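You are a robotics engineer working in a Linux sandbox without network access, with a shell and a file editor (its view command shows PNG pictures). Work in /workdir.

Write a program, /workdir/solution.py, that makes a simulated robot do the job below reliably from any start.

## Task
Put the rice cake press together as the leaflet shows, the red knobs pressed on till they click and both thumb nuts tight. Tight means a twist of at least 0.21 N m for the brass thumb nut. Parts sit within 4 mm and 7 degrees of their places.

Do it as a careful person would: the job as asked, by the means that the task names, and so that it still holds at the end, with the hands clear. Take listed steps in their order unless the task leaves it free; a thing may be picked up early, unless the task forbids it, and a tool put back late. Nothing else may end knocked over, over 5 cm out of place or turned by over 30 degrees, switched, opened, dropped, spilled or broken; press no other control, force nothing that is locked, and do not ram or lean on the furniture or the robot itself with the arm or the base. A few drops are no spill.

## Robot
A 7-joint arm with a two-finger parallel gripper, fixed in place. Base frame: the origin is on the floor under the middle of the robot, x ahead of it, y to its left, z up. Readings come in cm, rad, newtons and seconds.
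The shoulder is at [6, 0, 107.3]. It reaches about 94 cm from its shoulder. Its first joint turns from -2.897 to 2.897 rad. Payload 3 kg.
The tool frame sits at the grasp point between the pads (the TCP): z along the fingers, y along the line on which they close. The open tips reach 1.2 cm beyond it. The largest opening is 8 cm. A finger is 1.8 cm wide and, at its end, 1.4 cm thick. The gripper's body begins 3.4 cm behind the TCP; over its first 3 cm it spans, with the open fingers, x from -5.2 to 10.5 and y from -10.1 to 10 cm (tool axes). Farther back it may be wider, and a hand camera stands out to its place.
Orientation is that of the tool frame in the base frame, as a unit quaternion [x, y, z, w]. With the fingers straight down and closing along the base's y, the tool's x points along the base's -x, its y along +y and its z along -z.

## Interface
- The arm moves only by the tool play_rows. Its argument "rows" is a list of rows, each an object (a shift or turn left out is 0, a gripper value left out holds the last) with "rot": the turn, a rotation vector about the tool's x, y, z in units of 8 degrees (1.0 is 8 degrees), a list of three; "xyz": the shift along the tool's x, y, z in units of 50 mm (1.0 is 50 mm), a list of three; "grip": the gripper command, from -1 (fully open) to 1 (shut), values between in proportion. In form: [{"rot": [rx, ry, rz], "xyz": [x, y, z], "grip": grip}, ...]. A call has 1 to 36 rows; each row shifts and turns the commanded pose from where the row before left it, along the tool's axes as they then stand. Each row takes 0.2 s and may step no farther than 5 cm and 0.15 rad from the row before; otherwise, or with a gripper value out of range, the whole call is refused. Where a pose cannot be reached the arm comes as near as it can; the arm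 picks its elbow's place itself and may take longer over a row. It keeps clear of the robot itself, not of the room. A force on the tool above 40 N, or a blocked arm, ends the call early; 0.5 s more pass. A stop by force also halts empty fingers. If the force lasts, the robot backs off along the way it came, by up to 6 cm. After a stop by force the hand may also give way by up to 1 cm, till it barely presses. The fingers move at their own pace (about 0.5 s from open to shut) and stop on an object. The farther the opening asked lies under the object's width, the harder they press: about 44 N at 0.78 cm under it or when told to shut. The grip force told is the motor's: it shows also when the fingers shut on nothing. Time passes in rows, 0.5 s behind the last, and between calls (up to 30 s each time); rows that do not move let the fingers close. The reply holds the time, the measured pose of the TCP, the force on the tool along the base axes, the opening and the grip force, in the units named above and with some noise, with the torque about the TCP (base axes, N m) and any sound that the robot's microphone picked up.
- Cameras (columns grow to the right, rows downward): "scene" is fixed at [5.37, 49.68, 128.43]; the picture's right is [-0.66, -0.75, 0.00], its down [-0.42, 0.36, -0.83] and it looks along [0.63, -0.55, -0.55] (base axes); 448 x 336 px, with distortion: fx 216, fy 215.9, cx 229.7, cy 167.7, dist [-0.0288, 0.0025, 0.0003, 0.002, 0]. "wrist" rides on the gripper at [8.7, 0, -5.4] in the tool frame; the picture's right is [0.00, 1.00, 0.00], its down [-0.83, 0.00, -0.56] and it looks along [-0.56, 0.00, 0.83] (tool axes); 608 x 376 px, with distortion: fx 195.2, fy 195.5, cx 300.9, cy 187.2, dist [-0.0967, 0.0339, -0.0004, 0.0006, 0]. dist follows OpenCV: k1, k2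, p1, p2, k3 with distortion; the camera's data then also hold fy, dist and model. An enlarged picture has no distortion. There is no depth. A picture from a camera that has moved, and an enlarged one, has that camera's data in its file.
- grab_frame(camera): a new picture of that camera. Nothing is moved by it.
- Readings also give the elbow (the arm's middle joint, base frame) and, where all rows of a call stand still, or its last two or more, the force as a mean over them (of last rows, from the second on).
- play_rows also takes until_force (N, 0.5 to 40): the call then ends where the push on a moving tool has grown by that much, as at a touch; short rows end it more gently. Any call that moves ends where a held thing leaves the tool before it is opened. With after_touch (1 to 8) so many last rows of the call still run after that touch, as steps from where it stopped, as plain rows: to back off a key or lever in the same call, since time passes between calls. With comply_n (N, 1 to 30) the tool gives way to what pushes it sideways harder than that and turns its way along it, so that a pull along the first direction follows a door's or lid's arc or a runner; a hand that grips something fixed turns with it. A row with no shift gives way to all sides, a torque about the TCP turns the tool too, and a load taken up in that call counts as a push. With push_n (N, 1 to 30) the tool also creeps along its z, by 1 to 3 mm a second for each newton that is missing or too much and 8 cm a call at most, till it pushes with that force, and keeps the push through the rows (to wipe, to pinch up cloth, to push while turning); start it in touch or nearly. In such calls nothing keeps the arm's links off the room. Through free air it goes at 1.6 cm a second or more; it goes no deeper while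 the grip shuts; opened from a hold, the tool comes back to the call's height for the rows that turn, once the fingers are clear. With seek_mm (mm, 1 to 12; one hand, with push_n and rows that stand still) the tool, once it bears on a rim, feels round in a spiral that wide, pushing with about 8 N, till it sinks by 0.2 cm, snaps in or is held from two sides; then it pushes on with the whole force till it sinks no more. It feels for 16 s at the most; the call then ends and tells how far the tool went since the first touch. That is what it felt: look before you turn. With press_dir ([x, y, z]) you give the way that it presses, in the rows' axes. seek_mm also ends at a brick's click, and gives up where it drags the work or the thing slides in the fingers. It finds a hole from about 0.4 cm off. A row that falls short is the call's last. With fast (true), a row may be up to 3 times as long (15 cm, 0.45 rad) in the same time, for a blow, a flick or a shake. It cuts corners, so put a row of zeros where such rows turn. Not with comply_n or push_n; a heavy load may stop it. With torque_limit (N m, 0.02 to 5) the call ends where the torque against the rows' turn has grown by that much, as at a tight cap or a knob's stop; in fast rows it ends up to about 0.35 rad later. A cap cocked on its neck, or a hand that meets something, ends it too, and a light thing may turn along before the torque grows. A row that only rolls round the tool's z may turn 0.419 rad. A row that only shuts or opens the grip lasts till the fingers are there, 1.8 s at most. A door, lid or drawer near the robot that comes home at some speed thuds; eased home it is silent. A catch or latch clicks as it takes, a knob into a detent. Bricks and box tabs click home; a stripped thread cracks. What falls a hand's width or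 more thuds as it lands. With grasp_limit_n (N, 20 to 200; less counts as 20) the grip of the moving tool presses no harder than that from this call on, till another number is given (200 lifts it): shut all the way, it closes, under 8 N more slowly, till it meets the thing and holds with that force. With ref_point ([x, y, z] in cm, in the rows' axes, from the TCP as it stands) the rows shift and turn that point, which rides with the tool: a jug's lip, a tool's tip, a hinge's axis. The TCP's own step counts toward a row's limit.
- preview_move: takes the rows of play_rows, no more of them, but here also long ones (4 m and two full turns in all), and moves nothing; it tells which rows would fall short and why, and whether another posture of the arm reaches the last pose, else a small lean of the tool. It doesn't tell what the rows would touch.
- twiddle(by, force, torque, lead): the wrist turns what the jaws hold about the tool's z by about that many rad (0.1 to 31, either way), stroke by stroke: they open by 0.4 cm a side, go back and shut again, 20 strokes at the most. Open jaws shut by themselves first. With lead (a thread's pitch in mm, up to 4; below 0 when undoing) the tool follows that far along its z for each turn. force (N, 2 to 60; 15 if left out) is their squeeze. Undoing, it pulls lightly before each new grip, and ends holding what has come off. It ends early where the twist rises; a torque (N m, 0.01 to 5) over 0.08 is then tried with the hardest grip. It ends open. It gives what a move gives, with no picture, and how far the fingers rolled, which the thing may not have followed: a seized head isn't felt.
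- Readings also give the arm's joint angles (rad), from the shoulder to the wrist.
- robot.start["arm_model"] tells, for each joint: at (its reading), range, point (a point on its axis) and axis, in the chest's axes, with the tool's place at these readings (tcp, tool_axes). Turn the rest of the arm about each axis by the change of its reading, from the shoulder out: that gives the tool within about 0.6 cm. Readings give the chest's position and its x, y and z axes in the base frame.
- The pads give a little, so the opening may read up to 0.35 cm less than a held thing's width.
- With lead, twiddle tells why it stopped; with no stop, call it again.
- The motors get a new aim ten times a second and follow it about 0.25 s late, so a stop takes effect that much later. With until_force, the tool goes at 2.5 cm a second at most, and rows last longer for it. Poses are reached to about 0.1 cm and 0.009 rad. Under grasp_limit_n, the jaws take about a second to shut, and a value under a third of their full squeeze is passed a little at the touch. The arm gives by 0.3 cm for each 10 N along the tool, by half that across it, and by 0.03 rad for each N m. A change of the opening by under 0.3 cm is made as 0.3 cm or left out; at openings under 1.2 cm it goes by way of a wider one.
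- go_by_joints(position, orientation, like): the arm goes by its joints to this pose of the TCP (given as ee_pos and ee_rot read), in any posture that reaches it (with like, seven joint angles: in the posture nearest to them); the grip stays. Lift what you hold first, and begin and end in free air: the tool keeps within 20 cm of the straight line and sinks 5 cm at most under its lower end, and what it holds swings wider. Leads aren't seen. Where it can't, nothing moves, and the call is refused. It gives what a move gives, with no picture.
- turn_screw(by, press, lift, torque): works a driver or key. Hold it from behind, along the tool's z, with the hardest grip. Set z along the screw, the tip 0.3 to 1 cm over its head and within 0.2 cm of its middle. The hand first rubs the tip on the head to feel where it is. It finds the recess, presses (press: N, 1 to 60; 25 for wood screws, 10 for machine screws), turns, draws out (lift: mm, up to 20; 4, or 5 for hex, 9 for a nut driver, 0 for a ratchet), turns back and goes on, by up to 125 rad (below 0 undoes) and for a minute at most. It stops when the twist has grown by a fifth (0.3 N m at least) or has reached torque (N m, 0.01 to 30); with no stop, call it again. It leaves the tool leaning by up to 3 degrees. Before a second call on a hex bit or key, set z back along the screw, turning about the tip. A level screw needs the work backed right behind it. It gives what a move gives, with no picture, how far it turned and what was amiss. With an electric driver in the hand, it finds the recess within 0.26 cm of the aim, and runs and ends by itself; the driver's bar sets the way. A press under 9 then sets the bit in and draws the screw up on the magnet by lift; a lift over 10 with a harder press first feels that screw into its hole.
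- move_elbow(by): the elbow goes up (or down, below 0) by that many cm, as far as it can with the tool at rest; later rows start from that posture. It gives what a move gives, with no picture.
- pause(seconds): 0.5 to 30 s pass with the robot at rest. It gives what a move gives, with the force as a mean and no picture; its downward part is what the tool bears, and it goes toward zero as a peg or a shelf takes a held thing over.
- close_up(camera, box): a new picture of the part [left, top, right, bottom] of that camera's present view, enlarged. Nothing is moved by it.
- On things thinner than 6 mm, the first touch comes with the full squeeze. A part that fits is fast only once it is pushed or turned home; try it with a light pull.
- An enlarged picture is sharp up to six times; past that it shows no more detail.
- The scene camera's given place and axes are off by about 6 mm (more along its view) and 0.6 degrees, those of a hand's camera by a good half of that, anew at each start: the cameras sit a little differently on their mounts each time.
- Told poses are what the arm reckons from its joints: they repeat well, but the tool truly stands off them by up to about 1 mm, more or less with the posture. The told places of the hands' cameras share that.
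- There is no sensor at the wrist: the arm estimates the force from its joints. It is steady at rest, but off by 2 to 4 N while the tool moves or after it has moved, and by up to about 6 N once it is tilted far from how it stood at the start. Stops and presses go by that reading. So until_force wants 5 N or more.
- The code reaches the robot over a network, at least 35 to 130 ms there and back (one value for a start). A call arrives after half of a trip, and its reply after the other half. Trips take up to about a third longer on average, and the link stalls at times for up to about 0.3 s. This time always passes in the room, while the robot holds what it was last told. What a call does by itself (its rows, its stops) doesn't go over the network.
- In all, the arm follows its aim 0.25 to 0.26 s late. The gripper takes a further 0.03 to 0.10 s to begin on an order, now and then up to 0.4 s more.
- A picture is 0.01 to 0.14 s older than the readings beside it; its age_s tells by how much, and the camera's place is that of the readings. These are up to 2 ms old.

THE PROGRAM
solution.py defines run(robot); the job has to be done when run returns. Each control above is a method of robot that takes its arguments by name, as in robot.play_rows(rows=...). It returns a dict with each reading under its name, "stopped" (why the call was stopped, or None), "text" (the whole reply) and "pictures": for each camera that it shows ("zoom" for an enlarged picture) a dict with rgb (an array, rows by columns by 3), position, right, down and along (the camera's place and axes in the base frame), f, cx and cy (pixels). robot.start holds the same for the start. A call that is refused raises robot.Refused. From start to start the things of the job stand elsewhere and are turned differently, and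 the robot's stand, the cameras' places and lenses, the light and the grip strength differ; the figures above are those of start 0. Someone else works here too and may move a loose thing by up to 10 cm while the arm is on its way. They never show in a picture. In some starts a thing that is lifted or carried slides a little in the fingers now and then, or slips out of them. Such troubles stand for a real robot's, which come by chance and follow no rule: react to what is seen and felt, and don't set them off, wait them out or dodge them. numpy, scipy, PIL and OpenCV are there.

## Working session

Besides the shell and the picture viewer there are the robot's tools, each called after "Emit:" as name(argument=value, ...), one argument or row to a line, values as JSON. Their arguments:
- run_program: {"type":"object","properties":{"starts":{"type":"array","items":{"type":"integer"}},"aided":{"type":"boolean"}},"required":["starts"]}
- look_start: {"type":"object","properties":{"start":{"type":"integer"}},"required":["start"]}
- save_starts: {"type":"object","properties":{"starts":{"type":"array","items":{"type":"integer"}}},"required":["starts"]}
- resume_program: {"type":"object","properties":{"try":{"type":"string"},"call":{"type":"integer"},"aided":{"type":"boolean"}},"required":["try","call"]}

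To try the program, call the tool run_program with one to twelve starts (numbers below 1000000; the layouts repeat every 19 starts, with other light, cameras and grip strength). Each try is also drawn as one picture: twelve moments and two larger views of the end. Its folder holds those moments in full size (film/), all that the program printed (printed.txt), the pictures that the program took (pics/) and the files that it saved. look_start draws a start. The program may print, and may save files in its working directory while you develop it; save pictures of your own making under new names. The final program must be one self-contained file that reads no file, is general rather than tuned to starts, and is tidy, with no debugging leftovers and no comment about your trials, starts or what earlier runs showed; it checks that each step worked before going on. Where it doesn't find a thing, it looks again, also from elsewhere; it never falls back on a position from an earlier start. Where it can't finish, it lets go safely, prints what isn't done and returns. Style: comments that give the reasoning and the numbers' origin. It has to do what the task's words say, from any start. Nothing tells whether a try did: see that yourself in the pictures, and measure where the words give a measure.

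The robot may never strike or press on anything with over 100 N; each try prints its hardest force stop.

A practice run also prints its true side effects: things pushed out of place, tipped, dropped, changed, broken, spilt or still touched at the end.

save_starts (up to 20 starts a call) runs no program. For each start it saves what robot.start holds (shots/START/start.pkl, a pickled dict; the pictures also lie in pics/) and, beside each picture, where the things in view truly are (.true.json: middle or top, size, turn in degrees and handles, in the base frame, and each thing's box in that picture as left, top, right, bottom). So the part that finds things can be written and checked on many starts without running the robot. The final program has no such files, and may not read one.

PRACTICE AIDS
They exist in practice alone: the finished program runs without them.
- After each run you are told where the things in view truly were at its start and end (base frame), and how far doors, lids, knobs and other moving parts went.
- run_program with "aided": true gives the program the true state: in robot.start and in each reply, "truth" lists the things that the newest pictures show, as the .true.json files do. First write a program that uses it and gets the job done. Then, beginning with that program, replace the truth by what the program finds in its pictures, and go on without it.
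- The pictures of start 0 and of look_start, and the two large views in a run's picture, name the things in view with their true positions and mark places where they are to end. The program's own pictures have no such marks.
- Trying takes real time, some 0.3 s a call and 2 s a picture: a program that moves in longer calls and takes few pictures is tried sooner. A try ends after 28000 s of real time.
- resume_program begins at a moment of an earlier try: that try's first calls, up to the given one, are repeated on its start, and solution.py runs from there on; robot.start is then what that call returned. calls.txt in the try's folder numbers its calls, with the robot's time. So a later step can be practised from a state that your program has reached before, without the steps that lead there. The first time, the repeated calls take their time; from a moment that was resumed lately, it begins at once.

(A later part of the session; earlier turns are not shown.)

```bash
cd /workdir; ls; wc -l src/*.py dev/*.py; cat src/10_head.py src/20_view.py
```

```text
dev
pics
runs
shots
solution.py
src
src_bak1
src_bak2
start0
states
v
   136 src/10_head.py
   176 src/20_view.py
   197 src/40_fit.py
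   130 src/45_find.py
   177 src/50_room.py
    69 src/55_grasps.py
   206 src/60_arm.py
   222 src/70_scout.py
   349 src/80_job.py
    54 dev/base.py
     9 dev/build.py
    25 dev/e1.py
    29 dev/exp_settle.py
    31 dev/exp_survey.py
     8 dev/ext.py
    61 dev/geo.py
    34 dev/geo2.py
    22 dev/geo3.py
    31 dev/lib.py
    16 dev/mkstate.py
    14 dev/mont.py
    20 dev/montage0.py
     8 dev/t1.py
    21 dev/t2.py
     6 dev/t3.py
     6 dev/t3b.py
    13 dev/t4.py
    20 dev/t5.py
    81 dev/tail.py
    11 dev/truth.py
  2182 total
"""Puts the rice cake press together as its leaflet shows.

Lengths are in cm, angles in degrees unless said otherwise, places in the base frame. The parts'
sizes were measured in enlarged pictures; where the parts lie is always found by looking.
"""
import copy
import itertools

import cv2
import numpy as np
from scipy import ndimage
from scipy.optimize import least_squares
from scipy.spatial import cKDTree
from scipy.spatial.transform import Rotation

X, Y, UP = np.eye(3)
TABLE = 73.0                                # height of the work table's top
SHOULDER = np.array([6.0, 0.0, 107.3])

# A part's own frame has its origin in the middle of its underside, z up and x along a bar.
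POST_X = (-15.2, 15.2)
CUP_X = (-10.2, -3.4, 3.4, 10.2)
# flat parts: length, width, thickness, holes as (place along the bar, radius)
SLABS = {
    "base": (35.0, 8.5, 1.3, []),
    "plate": (33.6, 6.0, 1.0, [(x, 0.465) for x in POST_X] + [(x, 2.447) for x in CUP_X]),
    "press bar": (33.6, 3.2, 1.2, [(x, 0.88) for x in POST_X] + [(x, 0.49) for x in CUP_X]),
    "top bar": (33.6, 2.4, 1.2, [(x, 0.475) for x in POST_X]),
    "holder": (10.0, 4.0, 1.2, []),
}
# round parts: their steps from the foot up, as (radius, height of the step's top)
TURNED = {
    "ring": [(2.39, 2.4)],
    "tamper": [(2.12, 1.6), (0.9, 5.0), (0.4, 7.4)],
    "tube": [(0.8, 10.5)],
    "knob": [(1.09, 1.9)],
    "nut": [(0.8, 0.6), (1.43, 1.6)],
    "post": [(0.4, 16.2)],                  # measured from the base's underside
    "peg": [(0.4, 4.0)],                    # a tube stands on each of the holder's two, 6 cm apart
}
# where each part is taken: its width there, and the height of the fingertips over its foot
GRIPS = {"plate": (6.0, 0.25), "press bar": (3.2, 0.25), "top bar": (2.4, 0.25),
         "ring": (4.78, 1.2),               # the tips stay over the plate, which is 1 cm thick
         "tamper": (1.8, 3.35),             # by the shaft, with the pin's tip clear of the palm
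         "tube": (1.6, 9.0),                # by its very top, since the post will stand out of it
         "knob": (2.18, 0.3), "nut": (2.83, 0.45)}
# The leaflet's steps: the part, its places along the base, and the heights of its foot over the
# table at which it meets what it goes onto and at which it is home. At 14 cm a post's thread ends
# in the shoulder of its shank.
STEPS = {
    "plate": ((0.0,), (16.2, 14.0), 1.3),
    "ring": (CUP_X, (2.3,), 1.3),
    "tamper": (CUP_X, (3.7,), 1.3),
    "tube": (POST_X, (16.2, 14.0), 2.3),
    "press bar": ((0.0,), (16.2, 12.8, 8.7), 6.3),
    "knob": (CUP_X, (8.7,), 7.5),
    "top bar": ((0.0,), (16.2, 14.0), 12.8),
    "nut": (POST_X, (16.2,), 14.0),
}


def heading(yaw):
    return np.array([np.cos(np.radians(yaw)), np.sin(np.radians(yaw)), 0.0])


def bearing(vector):
    return float(np.degrees(np.arctan2(vector[1], vector[0])))


def azimuth(p):
    return bearing(p - SHOULDER)


def about_z(yaw):
    return Rotation.from_rotvec(np.multiply.outer(np.radians(yaw), UP))


def wrap(angle, low=-180.0, period=360.0):
    return (angle - low) % period + low


def at_height(p, z):
    return np.array([p[0], p[1], z], float)


def flat_distance(a, b):
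    return float(np.hypot(a[0] - b[0], a[1] - b[1]))


def height_of(kind):
    return SLABS[kind][2] if kind in SLABS else TURNED[kind][-1][1]


def hand_down(yaw, tilt=0.0):
    """Fingers down. The camera looks toward `yaw`; `tilt` swings the fingertips that way."""
    return about_z(yaw) * Rotation.from_rotvec(np.multiply.outer(np.radians(180.0 - tilt), [0.0, 1.0, 0.0]))


class Pose:
    """A place and a turn."""

    def __init__(self, place=(0.0, 0.0, 0.0), turn=Rotation.identity()):
        self.place = np.array(place, float)
        self.turn = turn

    def __mul__(self, other):
        return Pose(self.apply(other.place), self.turn * other.turn)

    def apply(self, points):
        return np.asarray(points) @ self.turn.as_matrix().T + self.place

    def inv(self):
        return Pose(-self.turn.inv().apply(self.place), self.turn.inv())

    def shifted(self, by):
        return Pose(self.place + by, self.turn)

    def nudged(self, twist):
        """Shifted and turned in its own axes by six numbers (cm and rad)."""
        return self * Pose(twist[:3], Rotation.from_rotvec(twist[3:]))

    def axis(self, index):
        return self.turn.as_matrix()[:, index]

    @property
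    def yaw(self):
        """Read off the y axis, which stays level when the hand tilts."""
        return wrap(bearing(self.axis(1)) - 90.0)

    @property
    def tilt(self):
        return float(np.degrees(np.arcsin(self.axis(2) @ heading(self.yaw))))


def standing(place, yaw=0.0):
    return Pose(place, about_z(yaw))


# ---------------------------------------------------------------- pictures

# Colour mixes that are zero on the table's wood in light or shade, once a picture is divided by
# the wood's colour. Being linear, they keep an edge where it is under blur.
WHITE = np.array([-1.0, 0.0, 1.0], np.float32)
GREEN = np.array([-1.0, 1.0, 0.0], np.float32)
RED = -GREEN
YELLOW = np.array([0.5, 0.5, -1.0], np.float32)
BRIGHT = np.array([1.0, 1.0, 1.0], np.float32) / 3
ANY = np.zeros(3, np.float32)               # stands for a change of any colour, either way


def sample(image, pixels):
    pixels = np.clip(pixels, -9, 9999).astype(np.float32)
    return cv2.remap(image, pixels[..., 0], pixels[..., 1], cv2.INTER_LINEAR, borderMode=cv2.BORDER_REPLICATE)


def told_pose(picture):
    axes = np.stack([picture[name] for name in ("right", "down", "along")], 1)
    return Pose(picture["position"], Rotation.from_matrix(axes))


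def wood_colour(rgb):
    """The table's colour in a picture: the commonest brown."""
    px = cv2.blur(np.asarray(rgb, np.float32), (3, 3))[::3, ::3].reshape(-1, 3) + 1.0
    hue = np.log(px[:, :2] / px[:, 1:])
    brown = (hue[:, 0] > 0.12) & (hue[:, 0] < 0.6) & (hue[:, 1] > 0.22) & (hue[:, 1] < 0.85) & (px[:, 1] > 40)
    if brown.sum() < 200:
        return np.array([160.0, 120.0, 76.0], np.float32)
    px, hue = px[brown], hue[brown]
    middle = np.median(hue, axis=0)
    for _ in range(4):
        near = np.linalg.norm(hue - middle, axis=1) < 0.06
        if near.any():
            middle = hue[near].mean(axis=0)
    return np.median(px[near] if near.any() else px, axis=0).astype(np.float32)


def exposure(image):
    """How bright the table comes out in this picture, since the camera sets its own exposure."""
    px = image[::4, ::4].reshape(-1, 3)
    bright = px @ BRIGHT
    table = np.ptp(px, axis=1) < 0.12 * bright
    return float(np.clip(np.percentile(bright[table], 60), 0.6, 1.4)) if table.mean() > 0.1 else 1.0


class View:
    """A picture, scaled by the table's colour, with the pose of its camera (right, down, along)."""

    def __init__(self, picture, camera, wood, tool=None):
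        self.image = np.asarray(picture["rgb"], np.float32) / wood
        self.image /= exposure(self.image)
        self.camera = camera
        self.tool = tool                    # where the hand stood, if the camera rides on it
        self.focal = np.array([picture["f"], picture.get("fy", picture["f"])], float)
        self.centre = np.array([picture["cx"], picture["cy"]], float)
        self.dist = picture.get("dist")

    @property
    def place(self):
        return self.camera.place

    def slopes(self, points):
        d = (points - self.place) @ self.camera.turn.as_matrix()
        return d[..., :2] / np.maximum(d[..., 2:], 1e-3)

    def project(self, points):
        s = self.slopes(points)
        if self.dist is not None:
            s = np.clip(s, -5.0, 5.0)
            k1, k2, p1, p2, _ = self.dist
            x, y = s[..., 0], s[..., 1]
            r2 = x * x + y * y
            k = 1 + k1 * r2 + k2 * r2 * r2
            s = np.stack([x * k + 2 * p1 * x * y + p2 * (r2 + 2 * x * x),
                          y * k + 2 * p2 * x * y + p1 * (r2 + 2 * y * y)], -1)
        return self.centre + self.focal * s

    def grain(self, points):
        """The size of a pixel at these points."""
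        return ((points - self.place) @ self.camera.axis(2)) / self.focal[0]

    def holds(self, points, margin=2.0):
        """Which points lie within the picture's frame."""
        uv = self.project(points)
        size = np.array(self.image.shape[1::-1])
        return ((uv > margin) & (uv < size - 1 - margin) & (np.abs(self.slopes(points)) < 2.0)).all(-1)

    def shows(self, points):
        """Which points lie in the picture and above the part of it that the fingers take up."""
        seen = self.holds(points)
        return seen if self.tool is None else seen & (self.slopes(points)[..., 1] < 0.24)

    def colours(self, points):
        """The picture's colours at a two-dimensional array of points."""
        return sample(self.image, self.project(points))


class Plan:
    """A level plane as seen from straight above, each place from the view most nearly over it."""

    def __init__(self, views, middle, z, half, step):
        self.step = step
        self.corner = at_height(middle, z) - [half, half, 0.0]
        ticks = np.arange(0.0, 2 * half + step / 2, step, dtype=np.float32)
        self.points = self.corner + np.stack([*np.meshgrid(ticks, ticks), np.zeros((len(ticks),) * 2)], -1)
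        self.image = np.ones(self.points.shape, np.float32)
        self.slant = np.full(self.points.shape[:2], np.inf)
        for view in views:
            slant = np.linalg.norm(self.points[..., :2] - view.place[:2], axis=-1) / (view.place[2] - z)
            better = view.shows(self.points) & (slant < self.slant)
            self.image[better] = view.colours(self.points)[better]
            self.slant[better] = slant[better]
        self.seen = np.isfinite(self.slant)
        self.bright = self.image @ BRIGHT

    def hue(self, mix):
        """How much of a colour each place has, whatever its light."""
        return (self.image @ mix) / (self.bright + 0.1)

    def point(self, col, row):
        return self.corner + [col * self.step, row * self.step, 0.0]

    def sample(self, field, points):
        cells = (np.asarray(points)[..., :2] - self.corner[:2]) / self.step
        return ndimage.map_coordinates(field.astype(np.float32), [cells[..., 1], cells[..., 0]], order=1)

    def kernel(self, inner, outer):
        n = int(outer / self.step) + 1
        r = np.hypot(*np.mgrid[-n:n + 1, -n:n + 1]) * self.step
        return ((r >= inner) & (r <= outer)).astype(np.uint8)

    def around(self, field, inner, outer):
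        """The mean of a field over a ring about each place."""
        kernel = self.kernel(inner, outer).astype(np.float32)
        return cv2.filter2D(field.astype(np.float32), -1, kernel / kernel.sum())

    def opened(self, mask, radius):
        return cv2.morphologyEx(mask.astype(np.uint8), cv2.MORPH_OPEN, self.kernel(0, radius))

    def closed(self, mask, radius):
        return cv2.morphologyEx(mask.astype(np.uint8), cv2.MORPH_CLOSE, self.kernel(0, radius))

    def peaks(self, score, least, apart):
        """Places and scores of the local maxima; a flat top counts by its middle."""
        score = np.where(self.seen, score, 0).astype(np.float32)
        size = 2 * int(apart / self.step) + 1
        top = (score > least) & (score > cv2.dilate(score, np.ones((size, size), np.uint8)) - 0.02)
        count, labels, _, middles = cv2.connectedComponentsWithStats(top.astype(np.uint8))
        found = sorted(((float(score[labels == i].max()), *middles[i]) for i in range(1, count)), reverse=True)
        kept = []
        for value, col, row in found:
            if all(flat_distance(self.point(col, row), p) > apart for p, _ in kept):
                kept.append((self.point(col, row), value))
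        return kept

    def patches(self, mask):
        """Middle, yaw, length, width and area of each patch of a mask."""
        for outline in cv2.findContours(mask.astype(np.uint8), cv2.RETR_EXTERNAL, cv2.CHAIN_APPROX_SIMPLE)[0]:
            (col, row), (a, b), yaw = cv2.minAreaRect(outline)
            yield (self.point(col, row), yaw if a > b else yaw + 90, (max(a, b) + 1) * self.step,
                   (min(a, b) + 1) * self.step, cv2.contourArea(outline) * self.step ** 2)

    def wood(self):
        return self.seen & (np.abs(self.hue(WHITE)) < 0.22) & (np.abs(self.hue(GREEN)) < 0.22)

    def neutral(self):
        """White plastic, paper and bare steel."""
        return (self.hue(WHITE) > 0.24) & (np.abs(self.hue(GREEN) - 0.15) < 0.2)

    def brassy(self):
        """Yellow paint and brass, which glints greenish pale."""
        green = self.hue(GREEN)
        return (self.hue(YELLOW) + 1.5 * green > 0.25) & (green < 0.35) & (self.hue(WHITE) < 0.15)
```

```bash
cd /workdir; cat src/40_fit.py
```

```text
# ---------------------------------------------------------------- measuring things by their edges

# An edge is a row of points, each with the edge's direction, the direction across it and the
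# colour mix that falls off that way: an array of shape (points, 4, 3) in the part's own frame.

def rim(radius, z, mix=ANY, x=0.0, hole=False):
    angles = np.linspace(0, 2 * np.pi, int(np.clip(30 * radius, 24, 60)), endpoint=False)
    out = np.stack([np.cos(angles), np.sin(angles), 0 * angles], 1)
    return np.stack([radius * out + [x, 0, z], np.cross(UP, out), -out if hole else out, 0 * out + mix], 1)


def straight(start, end, out, mix=ANY, spacing=0.25):
    start, end = np.array(start, float), np.array(end, float)
    length = np.linalg.norm(end - start)
    points = np.linspace(start, end, max(3, int(length / spacing)))
    return np.stack(np.broadcast_arrays(points, (end - start) / length, np.array(out, float), mix), 1)


def flanks(radius, low, high, eye, mix=ANY, spacing=0.12):
    """The two outlines of an upright cylinder as seen from `eye`."""
    away = np.hypot(eye[0], eye[1])
    if away < radius + 2.0:
        return np.zeros((0, 4, 3))
    outs = [heading(bearing(eye) + side * np.degrees(np.arccos(radius / away))) for side in (-1, 1)]
    return np.vstack([straight(radius * o + low * UP, radius * o + high * UP, o, mix, spacing) for o in outs])


def facing(edges, eye):
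    """How far the wall under each point of a top edge is turned to the eye, as a slope."""
    sight = eye - edges[:, 0]
    return (sight * edges[:, 2]).sum(1) / np.abs(sight[:, 2])


def slab_edges(kind, eye):
    length, width, top, holes = SLABS[kind]
    mix = {"plate": GREEN, "press bar": YELLOW}.get(kind, ANY)
    x, y = length / 2, width / 2
    edges = np.vstack([straight([0.2 - x, s * y, top], [x - 0.2, s * y, top], [0, s, 0], mix, 0.6) for s in (-1, 1)]
                      + [straight([s * x, 0.2 - y, top], [s * x, y - 0.2, top], [s, 0, 0], mix) for s in (-1, 1)])
    # Where a wall shows, its foot makes a second edge close by; so only edges over a hidden wall
    # count. Small holes are dark all over and count whole.
    edges = [edges[facing(edges, eye) < 0.01]]
    for at, radius in holes:
        hole = rim(radius, top, BRIGHT if radius < 1 else mix, at, hole=True)
        edges.append(hole if radius < 1 else hole[facing(hole, eye) < 0.01])
    return np.vstack(edges)


def edges_of(kind, eye):
    """The edges of a part that show from `eye`, which is given in the part's frame."""
    if kind in SLABS:
        return slab_edges(kind, eye)
    if kind == "cup":                       # one of the plate's large holes, from the plate's underside
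        return rim(2.447, 1.0, GREEN, hole=True)
    if kind == "pin":                       # all that shows of a tamper under the press bar
        return np.vstack([rim(0.2, 7.4), rim(0.4, 7.15)])
    if kind == "ring":
        return np.vstack([rim(2.39, 2.4), rim(2.19, 2.4)])
    if kind == "tamper":
        return np.vstack([rim(2.12, 1.6), rim(0.9, 5.0), rim(0.2, 7.4), flanks(2.12, 0.2, 1.5, eye),
                          flanks(0.4, 5.6, 7.0, eye)])
    if kind == "stem":                      # all that shows clearly of a tamper in its ring
        return np.vstack([rim(0.9, 5.0), rim(0.2, 7.4), flanks(0.9, 3.6, 4.9, eye), flanks(0.4, 5.6, 7.0, eye)])
    if kind == "tube":
        return np.vstack([rim(0.8, 10.41), rim(0.46, 10.41), flanks(0.8, 0.2, 10.2, eye)])
    if kind == "knob":
        # Its top is rounded by 0.35 cm; the outline lies where the line of sight grazes that.
        crown, foot = rim(0.74, 1.55, RED), rim(1.07, 0.03, RED)
        crown = crown[facing(crown, eye) < 0.02]
        crown[:, 2] -= facing(crown, eye)[:, None] * UP
        crown[:, 2] /= np.linalg.norm(crown[:, 2], axis=1, keepdims=True)
        crown[:, 0] += 0.35 * crown[:, 2]
        return np.vstack([crown, crown, foot[facing(foot, eye) > 0.02], flanks(1.09, 0.1, 1.4, eye, RED)])
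    if kind == "nut":
        return np.vstack([rim(1.4, 1.6), rim(0.4, 1.6, BRIGHT, hole=True)])
    if kind == "wheel":                     # a nut on its post, which fills the hole
        foot = rim(1.45, 0.62, YELLOW)
        return np.vstack([rim(1.42, 1.6), foot[facing(foot, eye) > 0.02], flanks(1.47, 0.7, 1.5, eye, YELLOW)])
    return np.vstack([rim(0.3, 16.2), rim(0.4, 16.1)])      # a post's flat tip and its chamfer


class Trace:
    """The edges of a part at a supposed pose, laid over one picture."""

    def __init__(self, view, kind, pose):
        edges = edges_of(kind, pose.inv().apply(view.place))
        edges = edges[view.holds(pose.apply(edges[:, 0]))]
        self.view, self.points, self.mix = view, edges[:, 0], edges[:, 3]
        self.pixels, along, out = (view.project(pose.apply(self.points + 0.01 * d))
                                   for d in (0, edges[:, 1], edges[:, 2]))
        across = (along - self.pixels)[:, ::-1] * [1, -1]
        across *= np.where((across * (out - self.pixels)).sum(1) < 0, -1, 1)[:, None]
        self.across = across / (np.linalg.norm(across, axis=1)[:, None] + 1e-9)
        self.grain = view.grain(pose.apply(self.points))
        self.found = np.zeros(len(edges), bool)

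    def fall(self, change):
        """How well a change of colour (points, samples, 3) suits each point."""
        signed = np.einsum("psc,pc->ps", change, self.mix)
        return np.where(self.mix.any(1)[:, None], signed, np.linalg.norm(change, axis=2) * 0.6)

    def score(self, pose, shifts, step):
        """For each shift of the part, how much of an edge lies under the points."""
        blur = max(0.8, 0.6 * step / np.median(self.grain))
        image = cv2.GaussianBlur(self.view.image, (0, 0), blur)
        pixels = self.view.project(pose.apply(self.points)[:, None] + shifts)
        side = 1.2 * blur * self.across[:, None]
        fall = self.fall(sample(image, pixels - side) - sample(image, pixels + side))
        return (fall / (np.abs(fall) + 0.2)).sum(0)

    def snap(self, reach):
        """Moves each point to the best edge within `reach` of it, the nearer the better."""
        span = np.maximum(reach / self.grain, 2.5)
        ticks = np.linspace(-1.5, 1.5, 61)
        offsets = span[:, None] * ticks
        profile = sample(self.view.image, self.pixels[:, None] + offsets[..., None] * self.across[:, None])
        sigma = max(0.9 / np.median(span), 0.08) / 0.05
        fall = self.fall(-2.5 * sigma * ndimage.gaussian_filter1d(profile, sigma, axis=1, order=1))
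        peak = (fall >= np.roll(fall, 1, 1)) & (fall > np.roll(fall, -1, 1)) & (np.abs(ticks) <= 1)
        best = (np.sqrt(np.maximum(fall, 0)) * peak * np.exp(-ticks ** 2)).argmax(1).clip(1, 59)
        rows = np.arange(len(best))
        a, b, c = (fall[rows, best + k] for k in (-1, 0, 1))
        between = np.clip((c - a) / (2 * (2 * b - a - c) + 1e-9), -1, 1)
        self.pixels = self.pixels + (span * (ticks[best] + 0.05 * between))[:, None] * self.across
        self.found = peak[rows, best] & (b > 0.05)      # the table's grain stays under 0.05
        return self

    def misses(self, pose):
        """How far each edge that was found lies from the part's own."""
        miss = ((self.view.project(pose.apply(self.points)) - self.pixels) * self.across).sum(1)
        return (miss * self.grain)[self.found]

    def support(self, pose):
        """The share of the part's edges that the picture bears out."""
        near = np.abs(self.misses(pose)) < np.maximum(0.025, self.grain[self.found])
        return near.sum() / max(len(self.points), 20)


def shifts_in(first, second, half, step):
    ticks = np.arange(-half, half + step / 2, step)
    return (ticks[:, None, None] * first + ticks[None, :, None] * second).reshape(-1, 3)


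def fit(views, kind, pose, free, shifts=None, step=0.05, reaches=(0.1, 0.06, 0.04)):
    """Fits a part's edges to pictures; returns its pose and how well they bear it out.

    `free` numbers the shifts and turns (in the part's axes) that may change. `shifts`, spaced by
    `step`, are tried first, since the edges are followed only as far as the first of `reaches`.
    """
    traces = [trace for trace in (Trace(view, kind, pose) for view in views) if len(trace.points) > 10]
    if not traces:
        return pose, 0.0
    if shifts is not None:
        score = sum(trace.score(pose, shifts, step) for trace in traces)
        # Along a plain edge any shift scores alike; the smallest is taken.
        pose = pose.shifted(shifts[(score * (1 - 0.1 * np.linalg.norm(shifts, axis=1))).argmax()])
    basis = np.eye(6)[list(free)]
    for reach in reaches:
        traces = [trace.snap(reach) for trace in (Trace(view, kind, pose) for view in views) if len(trace.points) > 10]
        if sum(trace.found.sum() for trace in traces) < 12:
            return pose, 0.0

        def misses(x):
            # The last terms hold still whatever the edges leave open.
            moved = pose.nudged(x @ basis)
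            return np.concatenate([trace.misses(moved) for trace in traces] + [0.05 * x])

        pose = pose.nudged(least_squares(misses, np.zeros(len(basis)), loss="cauchy", f_scale=reach / 4,
                                         x_scale="jac", max_nfev=8).x @ basis)
    return pose, float(np.mean([trace.support(pose) for trace in traces]))


def calibrate(views, mount, plate):
    """Finds how the camera sits on the hand from pictures of the resting plate taken all round it.

    Returns the mount, the plate's pose and the support of the worst picture.
    """
    basis = np.eye(6)[[0, 1, 5]]

    def placed(x):
        for view in views:
            view.camera = view.tool * mount.nudged(x[:6])
        return plate.nudged(x[6:] @ basis)

    for reach in (1.4, 0.7, 0.3, 0.15, 0.08):
        placed(np.zeros(9))
        traces = [Trace(view, "plate", plate).snap(reach) for view in views]

        def misses(x):
            moved = placed(x)
            return np.concatenate([trace.misses(moved) for trace in traces] + [0.01 * x])

        x = least_squares(misses, np.zeros(9), loss="cauchy", f_scale=reach / 4, x_scale="jac", max_nfev=15).x
        plate, mount = placed(x), mount.nudged(x[:6])
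    return mount, plate, min(trace.support(plate) for trace in traces)
```

```bash
cd /workdir; cat src/45_find.py src/50_room.py src/55_grasps.py
```

```text
# ---------------------------------------------------------------- finding things

def slab_guesses(plan, kind):
    """Poses at which a flat part may lie in a plan taken at about the height of its top."""
    length, width = SLABS[kind][:2]
    if kind == "top bar":
        return top_bar_guesses(plan)
    if kind == "plate":
        mask = plan.closed(plan.hue(GREEN) > 0.45, 0.6)
    elif kind == "press bar":
        mask = plan.opened(plan.closed(plan.brassy(), 0.3), 0.6)
    else:
        mask = plan.opened(plan.neutral(), 2.5)
    return [standing(at_height(middle, TABLE), yaw) for middle, yaw, a, b, area in plan.patches(mask)
            if abs(a - length) < 5 and abs(b - width) < 0.4 * width and area > 0.6 * length * width]


def top_bar_guesses(plan):
    """Its wood is much like the table's, so it is known by two dark holes with a redder strip between."""
    dark = 1 - plan.around(plan.bright, 0, 0.3) / (plan.around(plan.bright, 0.65, 1.0) + 0.02)
    red = plan.hue(RED)
    wooden = (np.abs(plan.around(plan.hue(WHITE), 0.65, 1.0)) < 0.3) & (plan.around(red, 0.65, 1.0) > 0.0)
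    guesses = []
    for (a, dark_a), (b, dark_b) in itertools.combinations(plan.peaks(dark * wooden, 0.35, 1.0), 2):
        if abs(flat_distance(a, b) - 2 * POST_X[1]) < 0.6:
            strip = plan.sample(red, np.linspace(a, b, 30))
            if np.percentile(strip, 15) > 0.02 and np.median(strip) < 0.4:
                guesses.append((dark_a + dark_b, standing(at_height((a + b) / 2, TABLE), bearing(a - b))))
    return [pose for _, pose in sorted(guesses, key=lambda guess: -guess[0])[:6]]


def best_fit(views, kind, guesses):
    """The pose of a flat part, from the guess that its edges bear out best, or None."""
    fits = [fit([view], kind, guess, (0, 1, 5), shifts_in(guess.axis(0), guess.axis(1), 1.5, 0.25), 0.25,
                (0.5, 0.25, 0.12))
            for guess in guesses for view in views if view.holds(guess.apply([[x, 0, 1] for x in POST_X])).all()]
    pose, support = max(fits, key=lambda found: found[1], default=(None, 0.0))
    log("slab", kind, [round(f[1], 2) for f in fits])  #dbg
    return pose if support > 0.55 else None


def find_table(plan, middle):
    """The outline of the wooden top that holds `middle`."""
    outlines = cv2.findContours(plan.opened(plan.wood(), 1.5), cv2.RETR_EXTERNAL, cv2.CHAIN_APPROX_SIMPLE)[0]
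    hulls = [(plan.corner[:2] + cv2.convexHull(outline)[:, 0] * plan.step).astype(np.float32) for outline in outlines]
    return max(hulls, key=lambda hull: depth_in(hull, middle))


def depth_in(outline, place):
    return cv2.pointPolygonTest(outline, (float(place[0]), float(place[1])), True)


def find_leaflets(plan, base, table):
    """The foot of each white sheet that stands on the table: a pose with y toward its back, and its width."""
    on_base = (np.abs(base.inv().apply(plan.points)[..., :2]) < np.array(SLABS["base"][:2]) / 2 + 0.7).all(-1)
    printed = plan.seen & ~plan.wood() & ~on_base & (plan.around(plan.neutral(), 0, 4.0) > 0.2)
    paper = plan.opened(ndimage.binary_fill_holes(printed), 2.6)
    leaflets = []
    for outline in cv2.findContours(paper, cv2.RETR_EXTERNAL, cv2.CHAIN_APPROX_NONE)[0]:
        points = np.array([plan.point(*cell) for cell in outline[:, 0] if depth_in(table, plan.point(*cell)) > 2])
        if len(points) * plan.step < 15:
            continue
        # The foot is the straight stretch of the outline that lies foremost.
        backs = [heading(azimuth(points.mean(0)) + turn) for turn in np.arange(-75, 75, 0.5)]
        back = max(backs, key=lambda back: (points @ back < (points @ back).min() + 0.5).sum())
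        foot = points[points @ back < (points @ back).min() + 0.7]
        along = foot @ np.cross(back, UP)
        # Rounding the mask took 1 cm off each end; what is short of the sheet's 41 cm may lie on either side.
        width = np.ptp(along) + 2.0
        middle = (foot[along.argmin()] + foot[along.argmax()]) / 2
        middle += back * (np.median(foot @ back) - middle @ back)
        if width > 15:
            leaflets.append((standing(at_height(middle, TABLE), bearing(back) - 90), max(width, 82.0 - width)))
    return leaflets


def find_clutter(plan):
    """Points on the outline of large red things, such as the tape dispenser, which is under 8 cm high."""
    outlines = cv2.findContours(plan.opened(plan.hue(RED) > 0.35, 0.8), cv2.RETR_EXTERNAL, cv2.CHAIN_APPROX_NONE)[0]
    return np.array([at_height(plan.point(*cell), TABLE + z) for outline in outlines for cell in outline[::8, 0]
                     for z in (2.0, 5.0, 8.0) if cv2.contourArea(outline) * plan.step ** 2 > 25]).reshape(-1, 3)


def ring_score(plan):
    # The wall mirrors the table; only the rim shows, as a thin pale circle round a dark floor.
    white = plan.image @ WHITE
    rim = cv2.morphologyEx(white, cv2.MORPH_TOPHAT, plan.kernel(0, 0.35))
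    circle = plan.around(np.clip(rim / 0.12, 0, 1), 2.3 - 0.1, 2.3 + 0.1)
    return circle * (plan.around(white, 0, 1.7) < 0.2)


def tamper_score(plan):
    white = plan.neutral() & (plan.bright > 0.8)
    inside, outside = plan.around(white, 0.6, 2.0), plan.around(white, 2.5, 3.1)
    return (inside - outside) * (plan.around(plan.bright, 0.6, 2.0) > 1.15 * plan.around(plan.bright, 2.5, 3.1))


def tube_score(plan):
    # The mouth is a pale ring round a dark bore; so is a glinting nut, but that is yellowish.
    pale = np.clip(plan.image @ WHITE / 0.25, 0, 1)
    bore = plan.around(plan.bright, 0, 0.3) / (plan.around(plan.bright, 0.55, 0.75) + 0.02)
    steel = plan.around(plan.brassy(), 0.55, 1.0) < 0.4
    return (plan.around(pale, 0.55, 0.75) - 0.7 * plan.around(pale, 1.1, 1.5)) * (bore < 0.5) * steel


def knob_score(plan):
    red = plan.hue(RED) > 0.6
    return plan.around(red, 0, 1.1) - 2 * plan.around(red, 1.9, 2.5) - plan.around(plan.neutral(), 1.9, 2.5) / 2


def nut_score(plan):
    brass = plan.brassy()
    return plan.around(brass, 0.6, 1.4) - 2 * plan.around(brass, 2.0, 2.5)


# round parts: how many there are, their score, and the height of what it looks for
ROUND = {"ring": (4, ring_score, 2.4), "tamper": (4, tamper_score, 1.3), "tube": (2, tube_score, 10.5),
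         "knob": (4, knob_score, 1.0), "nut": (2, nut_score, 1.2)}


def find_round(view, kind, foot, middle, half):
    """The upright round parts of a kind that a view shows near `middle`, as (place, score)."""
    _, score, height = ROUND[kind]
    above = view.place[2] - foot - height
    step = float(np.clip(above / view.focal[0], 0.06, 0.13))
    plan = Plan([view], middle, foot + height, half, step)
    whole = plan.around(plan.seen, 0, 2.5 if kind in ("ring", "tamper") else 1.5) > 0.97
    return [(at_height(p, foot), value) for p, value in plan.peaks(score(plan) * whole, 0.55, 2.0)]


# ---------------------------------------------------------------- room for the hand

# Boxes round the hand in the tool frame, as two corners; the fingers are added by their opening.
HAND = [((-2.35, -10.1, -5.5), (2.35, 10.1, -3.4)),     # the body, which widens toward the wrist
        ((-2.8, -10.2, -7.5), (2.8, 10.2, -5.5)),
        ((-3.2, -10.4, -12.6), (3.2, 10.4, -7.5)),
        ((-5.2, -1.8, -8.5), (0.0, 1.8, -3.4)),         # a plug's housing
        ((0.0, -2.1, -10.0), (11.0, 2.1, -3.9)),        # the camera on its stalk
        ((-2.5, -9.0, -19.0), (2.5, 9.0, -12.0))]       # the handle on the last link
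LAST_LINK = (4.5, -10.2)                    # its radius, and where along the tool it begins
WRIST = (20.7, 8.8)                         # the wrist lies so far behind the TCP and beside the tool's axis
UPPER_ARM, FOREARM = 32.7, 39.3             # from the arm's model; the forearm's axis lies 12 degrees steeper
ARM_SPAN = (22.5, 71.5)                     # how near and how far from the shoulder the wrist can be
# The last joint allows -119 to 209 degrees between the hand's yaw and its azimuth; near those
# ends the elbow swings out.
TWIST = (-100.0, 190.0)
LEAFLET_LEAN, LEAFLET_TOP = 20.0, 100.0
CORNERS = np.array(list(itertools.product((0, 1), repeat=3)))


def twist(pose):
    return wrap(pose.yaw - azimuth(pose.place), -135.0)


def wrist_of(places, fingers):
    """Where the wrist is for these TCP places and directions of the fingers."""
    behind = places - WRIST[0] * fingers
    inward = SHOULDER - behind
    inward = inward - (inward * fingers).sum(-1, keepdims=True) * fingers
    return behind + WRIST[1] * inward / np.linalg.norm(inward, axis=-1, keepdims=True)


def span(pose):
    return float(np.linalg.norm(wrist_of(pose.place, pose.axis(2)) - SHOULDER))


def wrist_roll(pose):
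    """How far the forearm rolls for a hand that leans sideways. It is most where the hand is in line
    with the forearm, and it adds to the twist of the last joint."""
    fingers = pose.axis(2)
    reach = wrist_of(pose.place, fingers) - SHOULDER
    length, out = np.linalg.norm(reach), heading(bearing(reach))
    dip = np.arccos(np.clip((length ** 2 + FOREARM ** 2 - UPPER_ARM ** 2) / (2 * length * FOREARM), -1, 1))
    slope = np.arcsin(reach[2] / length) - dip - np.radians(12.0)
    bend, side = fingers @ (np.sin(slope) * out - np.cos(slope) * UP), fingers @ np.cross(UP, out)
    # The elbow takes up the first 5 degrees by swinging out.
    return float(np.degrees(np.arctan2(side - np.clip(side, -0.09, 0.09), max(bend, 1e-3))))


def at_ease(pose):
    """Whether the arm holds this pose with its elbow up and no joint near its end."""
    if not ARM_SPAN[0] < span(pose) < ARM_SPAN[1]:
        return False
    roll = wrist_roll(pose)
    return abs(roll) < 35 and all(TWIST[0] < twist(pose) + share * roll < TWIST[1] for share in (0, 1))


def within_reach(pose, spare=0.0):
    """The pose, drawn toward the robot as far as the arm needs."""
    for _ in range(60):
        if span(pose) <= ARM_SPAN[1] - spare:
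            break
        pose = pose.shifted(-0.5 * heading(azimuth(pose.place)))
    return pose


def finger_boxes(opening):
    """A finger is 1.4 cm thick at its end and about 2.6 cm at its root."""
    return [((-x, side * opening / 2, z0), (x, side * (opening / 2 + thick), z1))
            for side in (-1, 1) for x, thick, z0, z1 in ((0.95, 1.4, -1.0, 1.2), (1.1, 2.6, -3.4, -1.0))]


def shell(kind):
    """Points on the outside of a part, close enough that no finger fits between them."""
    if kind in TURNED:
        lows = [0.0] + [top for _, top in TURNED[kind]]
        return np.array([radius * heading(angle) + z * UP for (radius, top), low in zip(TURNED[kind], lows)
                         for z in np.linspace(top, low, int(top - low) + 1)
                         for angle in np.linspace(0, 360, max(6, int(9 * radius)), endpoint=False)])
    length, width, top, _ = SLABS[kind]
    points = [[x, y, top] for x in np.linspace(-length / 2, length / 2, int(length) + 1)
              for y in np.linspace(-width / 2, width / 2, int(width / 1.5) + 1)]
    uprights = {"base": ("post", POST_X), "holder": ("peg", (-3.0, 3.0))}.get(kind, (None, ()))
    return np.vstack([points] + [shell(uprights[0]) + [x, 0, 0] for x in uprights[1]])


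SHELLS = {kind: shell(kind) for kind in [*SLABS, *TURNED]}


class Thing:
    """A part, where it was last seen."""

    def __init__(self, kind, pose, score=1.0):
        self.kind, self.pose, self.score = kind, pose, score
        self.fitted = kind == "base"

    def points(self):
        return self.pose.apply(SHELLS[self.kind])


class Room:
    """What stands on the table. All of it rises from the table, so a hand that is clear of it at
    some pose is also clear on the way straight down to that pose."""

    def __init__(self):
        self.things = []
        self.leaflets = []
        self.clutter = np.zeros((0, 3))
        self.table = None

    def loose(self, kind):
        return [thing for thing in self.things if thing.kind == kind and not thing.fitted]

    def without(self, things):
        room = copy.copy(self)
        room.things = [thing for thing in self.things if thing not in things]
        return room

    def points(self):
        sets = [thing.points() for thing in self.things] + [self.clutter]
        slope = np.tan(np.radians(LEAFLET_LEAN))
        rise = LEAFLET_TOP - TABLE
        for foot, width in self.leaflets:
            sets += [foot.apply(np.linspace([x, 0, 0], [x, slope * rise, rise], 30)) for x in (-width / 2, width / 2)]
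            sets.append(foot.apply(np.linspace([-width / 2, slope * rise, rise], [width / 2, slope * rise, rise], 42)))
        return np.vstack(sets)

    def leaflet_gap(self, points):
        """The distance of points from the leaflets, each a wedge with its prop behind it."""
        gap = np.full(points.shape[:-1], np.inf)
        lean = np.radians(LEAFLET_LEAN)
        for foot, width in self.leaflets:
            x, y, z = np.moveaxis(foot.inv().apply(points), -1, 0)
            faces = [z * np.sin(lean) - y * np.cos(lean), np.abs(x) - width / 2, z + TABLE - LEAFLET_TOP, y - 20.0]
            gap = np.minimum(gap, np.max(faces, axis=0))
        return gap

    def gaps(self, poses, boxes, arm=True):
        """For each pose of the tool, the least distance (up to 5 cm) of its boxes from the room.

        With `arm`, the arm's last links count too, and so does the table.
        """
        places = np.array([pose.place for pose in poses])
        turns = np.array([pose.turn.as_matrix() for pose in poses])
        boxes = np.sort(np.array(boxes, float), axis=1)
        corners = boxes[:, CORNERS, np.arange(3)].reshape(-1, 3) @ turns.transpose(0, 2, 1) + places[:, None]
        gap = np.minimum(self.leaflet_gap(corners).min(1), 5.0)
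        points = self.points()
        if arm:
            gap = np.minimum(gap, corners[..., 2].min(1) - TABLE)
            # The wrist and the forearm, as balls of 6.5 cm on the way to the shoulder.
            wrist = wrist_of(places, turns[..., 2])
            back = (SHOULDER - wrist) / np.linalg.norm(SHOULDER - wrist, axis=1, keepdims=True)
            for ball in (places - WRIST[0] * turns[..., 2], wrist, wrist + 7 * back, wrist + 14 * back):
                if len(points):
                    gap = np.minimum(gap, cKDTree(points).query(ball)[0] - 6.5)
                gap = np.minimum(gap, self.leaflet_gap(ball) - 6.5)
        low, high = corners.min((0, 1)) - 5.0, corners.max((0, 1)) + 5.0
        points = points[((points > low) & (points < high)).all(1)]
        if not len(points):
            return gap
        local = ((points - places[:, None]) @ turns).astype(np.float32).transpose(2, 0, 1).copy()
        for first, last in boxes.astype(np.float32):
            out = [np.maximum(np.maximum(first[i] - local[i], local[i] - last[i]), 0) for i in range(3)]
            gap = np.minimum(gap, np.sqrt((out[0] ** 2 + out[1] ** 2 + out[2] ** 2).min(1)))
        if arm:
            beside = np.maximum(np.hypot(local[0], local[1]) - LAST_LINK[0], 0)
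            gap = np.minimum(gap, np.hypot(beside, np.maximum(local[2] - LAST_LINK[1], 0)).min(1))
        return gap

    def hides(self, place, eye):
        """Whether the leaflet or the press stands in the line of sight from `eye` to `place`."""
        sight = np.linspace(place, eye, 80)
        press = [thing.points() for thing in self.things if thing.fitted]
        return self.leaflet_gap(sight).min() < 0 or bool(press and cKDTree(np.vstack(press)).query(sight)[0].min() < 0.9)


# ---------------------------------------------------------------- choosing how to hold a part

TILTS = (0, -8, -15, -22, -30, 8, 15)       # of the hand, in the order of liking
FAR_TILTS = (-38, -45, -52)                 # for parts at the end of the arm's reach


def hold_for(kind, tilt, short=0.0):
    """The pose of a part in the tool frame when it is taken at this tilt, the TCP `short` of its axis."""
    # The tips reach 1.2 cm beyond the TCP and 0.9 cm to each side of it.
    height = GRIPS[kind][1] + 1.2 * np.cos(np.radians(tilt)) + 0.9 * abs(np.sin(np.radians(tilt)))
    return Pose([-short * np.sign(tilt), 0.0, height], hand_down(0.0, tilt)).inv()


def gape(kind):
    """How far the fingers open for a part. Bars lie close together; a tamper's disc is wider anyway."""
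    return GRIPS[kind][0] + (0.8 if kind in SLABS else 1.2)


def lowest(kind, seat):
    """A tube is let go a little over its seat, since the post would meet the palm."""
    return seat.shifted(1.6 * UP) if kind == "tube" else seat


def best_pose(room, kind, pose, hold, twisted=45.0):
    """The tool's pose with the most room for a part so held at `pose`, and a mark that is below 0
    if it is too tight. A round part may face any way, a bar two."""
    yaws = pose.yaw + np.arange(0.0, 360.0, 180.0 if kind in SLABS else 6.0)
    tools = [tool for tool in (standing(pose.place, yaw) * hold.inv() for yaw in yaws) if at_ease(tool)]
    if not tools:
        return None, -9.0
    hand, fingers = room.gaps(tools, HAND), room.gaps(tools, finger_boxes(gape(kind)), arm=False)
    marks = np.minimum(np.minimum(hand - 0.45, 3 * (fingers - 0.15)), 1.5)
    # Among equals: an arm that is not quite stretched, and a twist near the one it has.
    liking = [0.2 * min(ARM_SPAN[1] - span(tool), 2.0) - abs(twist(tool) - twisted) / 1500 for tool in tools]
    best = int(np.argmax(np.where(marks > 0, marks + liking, marks - 1)))
    return tools[best], float(marks[best])


def grasp_for_seat(room, thing, seat, twisted=45.0):
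    """A grasp with which the part can also go to its seat, or None."""
    kind, room = thing.kind, room.without([thing])
    options = []
    for tilt in (0,) if kind in SLABS or kind == "nut" else TILTS:      # a nut is turned about the fingers' axis
        hold = hold_for(kind, tilt)
        grasp, mark = best_pose(room, kind, thing.pose, hold, twisted)
        if mark > 0 and kind not in SLABS:
            mark = min(mark, best_pose(room, kind, lowest(kind, seat), hold)[1])
        if mark > 0:
            options.append((mark - abs(tilt) / 30, grasp))
        if mark > 0.6:
            break
    return max(options, key=lambda option: option[0])[1] if options else None


def any_grasp(room, thing, twisted=45.0):
    """A grasp that will do for moving the part on the table, or None."""
    kind, room = thing.kind, room.without([thing])
    options = []
    for tilt in (0,) if kind in SLABS else TILTS + FAR_TILTS:
        for short in (0.0, 0.5) if tilt <= -30 else (0.0,):
            grasp, mark = best_pose(room, kind, thing.pose, hold_for(kind, tilt, short), twisted)
            if mark > 0:
                ease = min(mark, 0.8) + 0.5 * min(ARM_SPAN[1] - span(grasp), 1.5)
                if ease > 1.5:
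                    return grasp
                options.append((ease - abs(tilt) / 60 - short / 3, grasp))
    return max(options, key=lambda option: option[0])[1] if options else None
```

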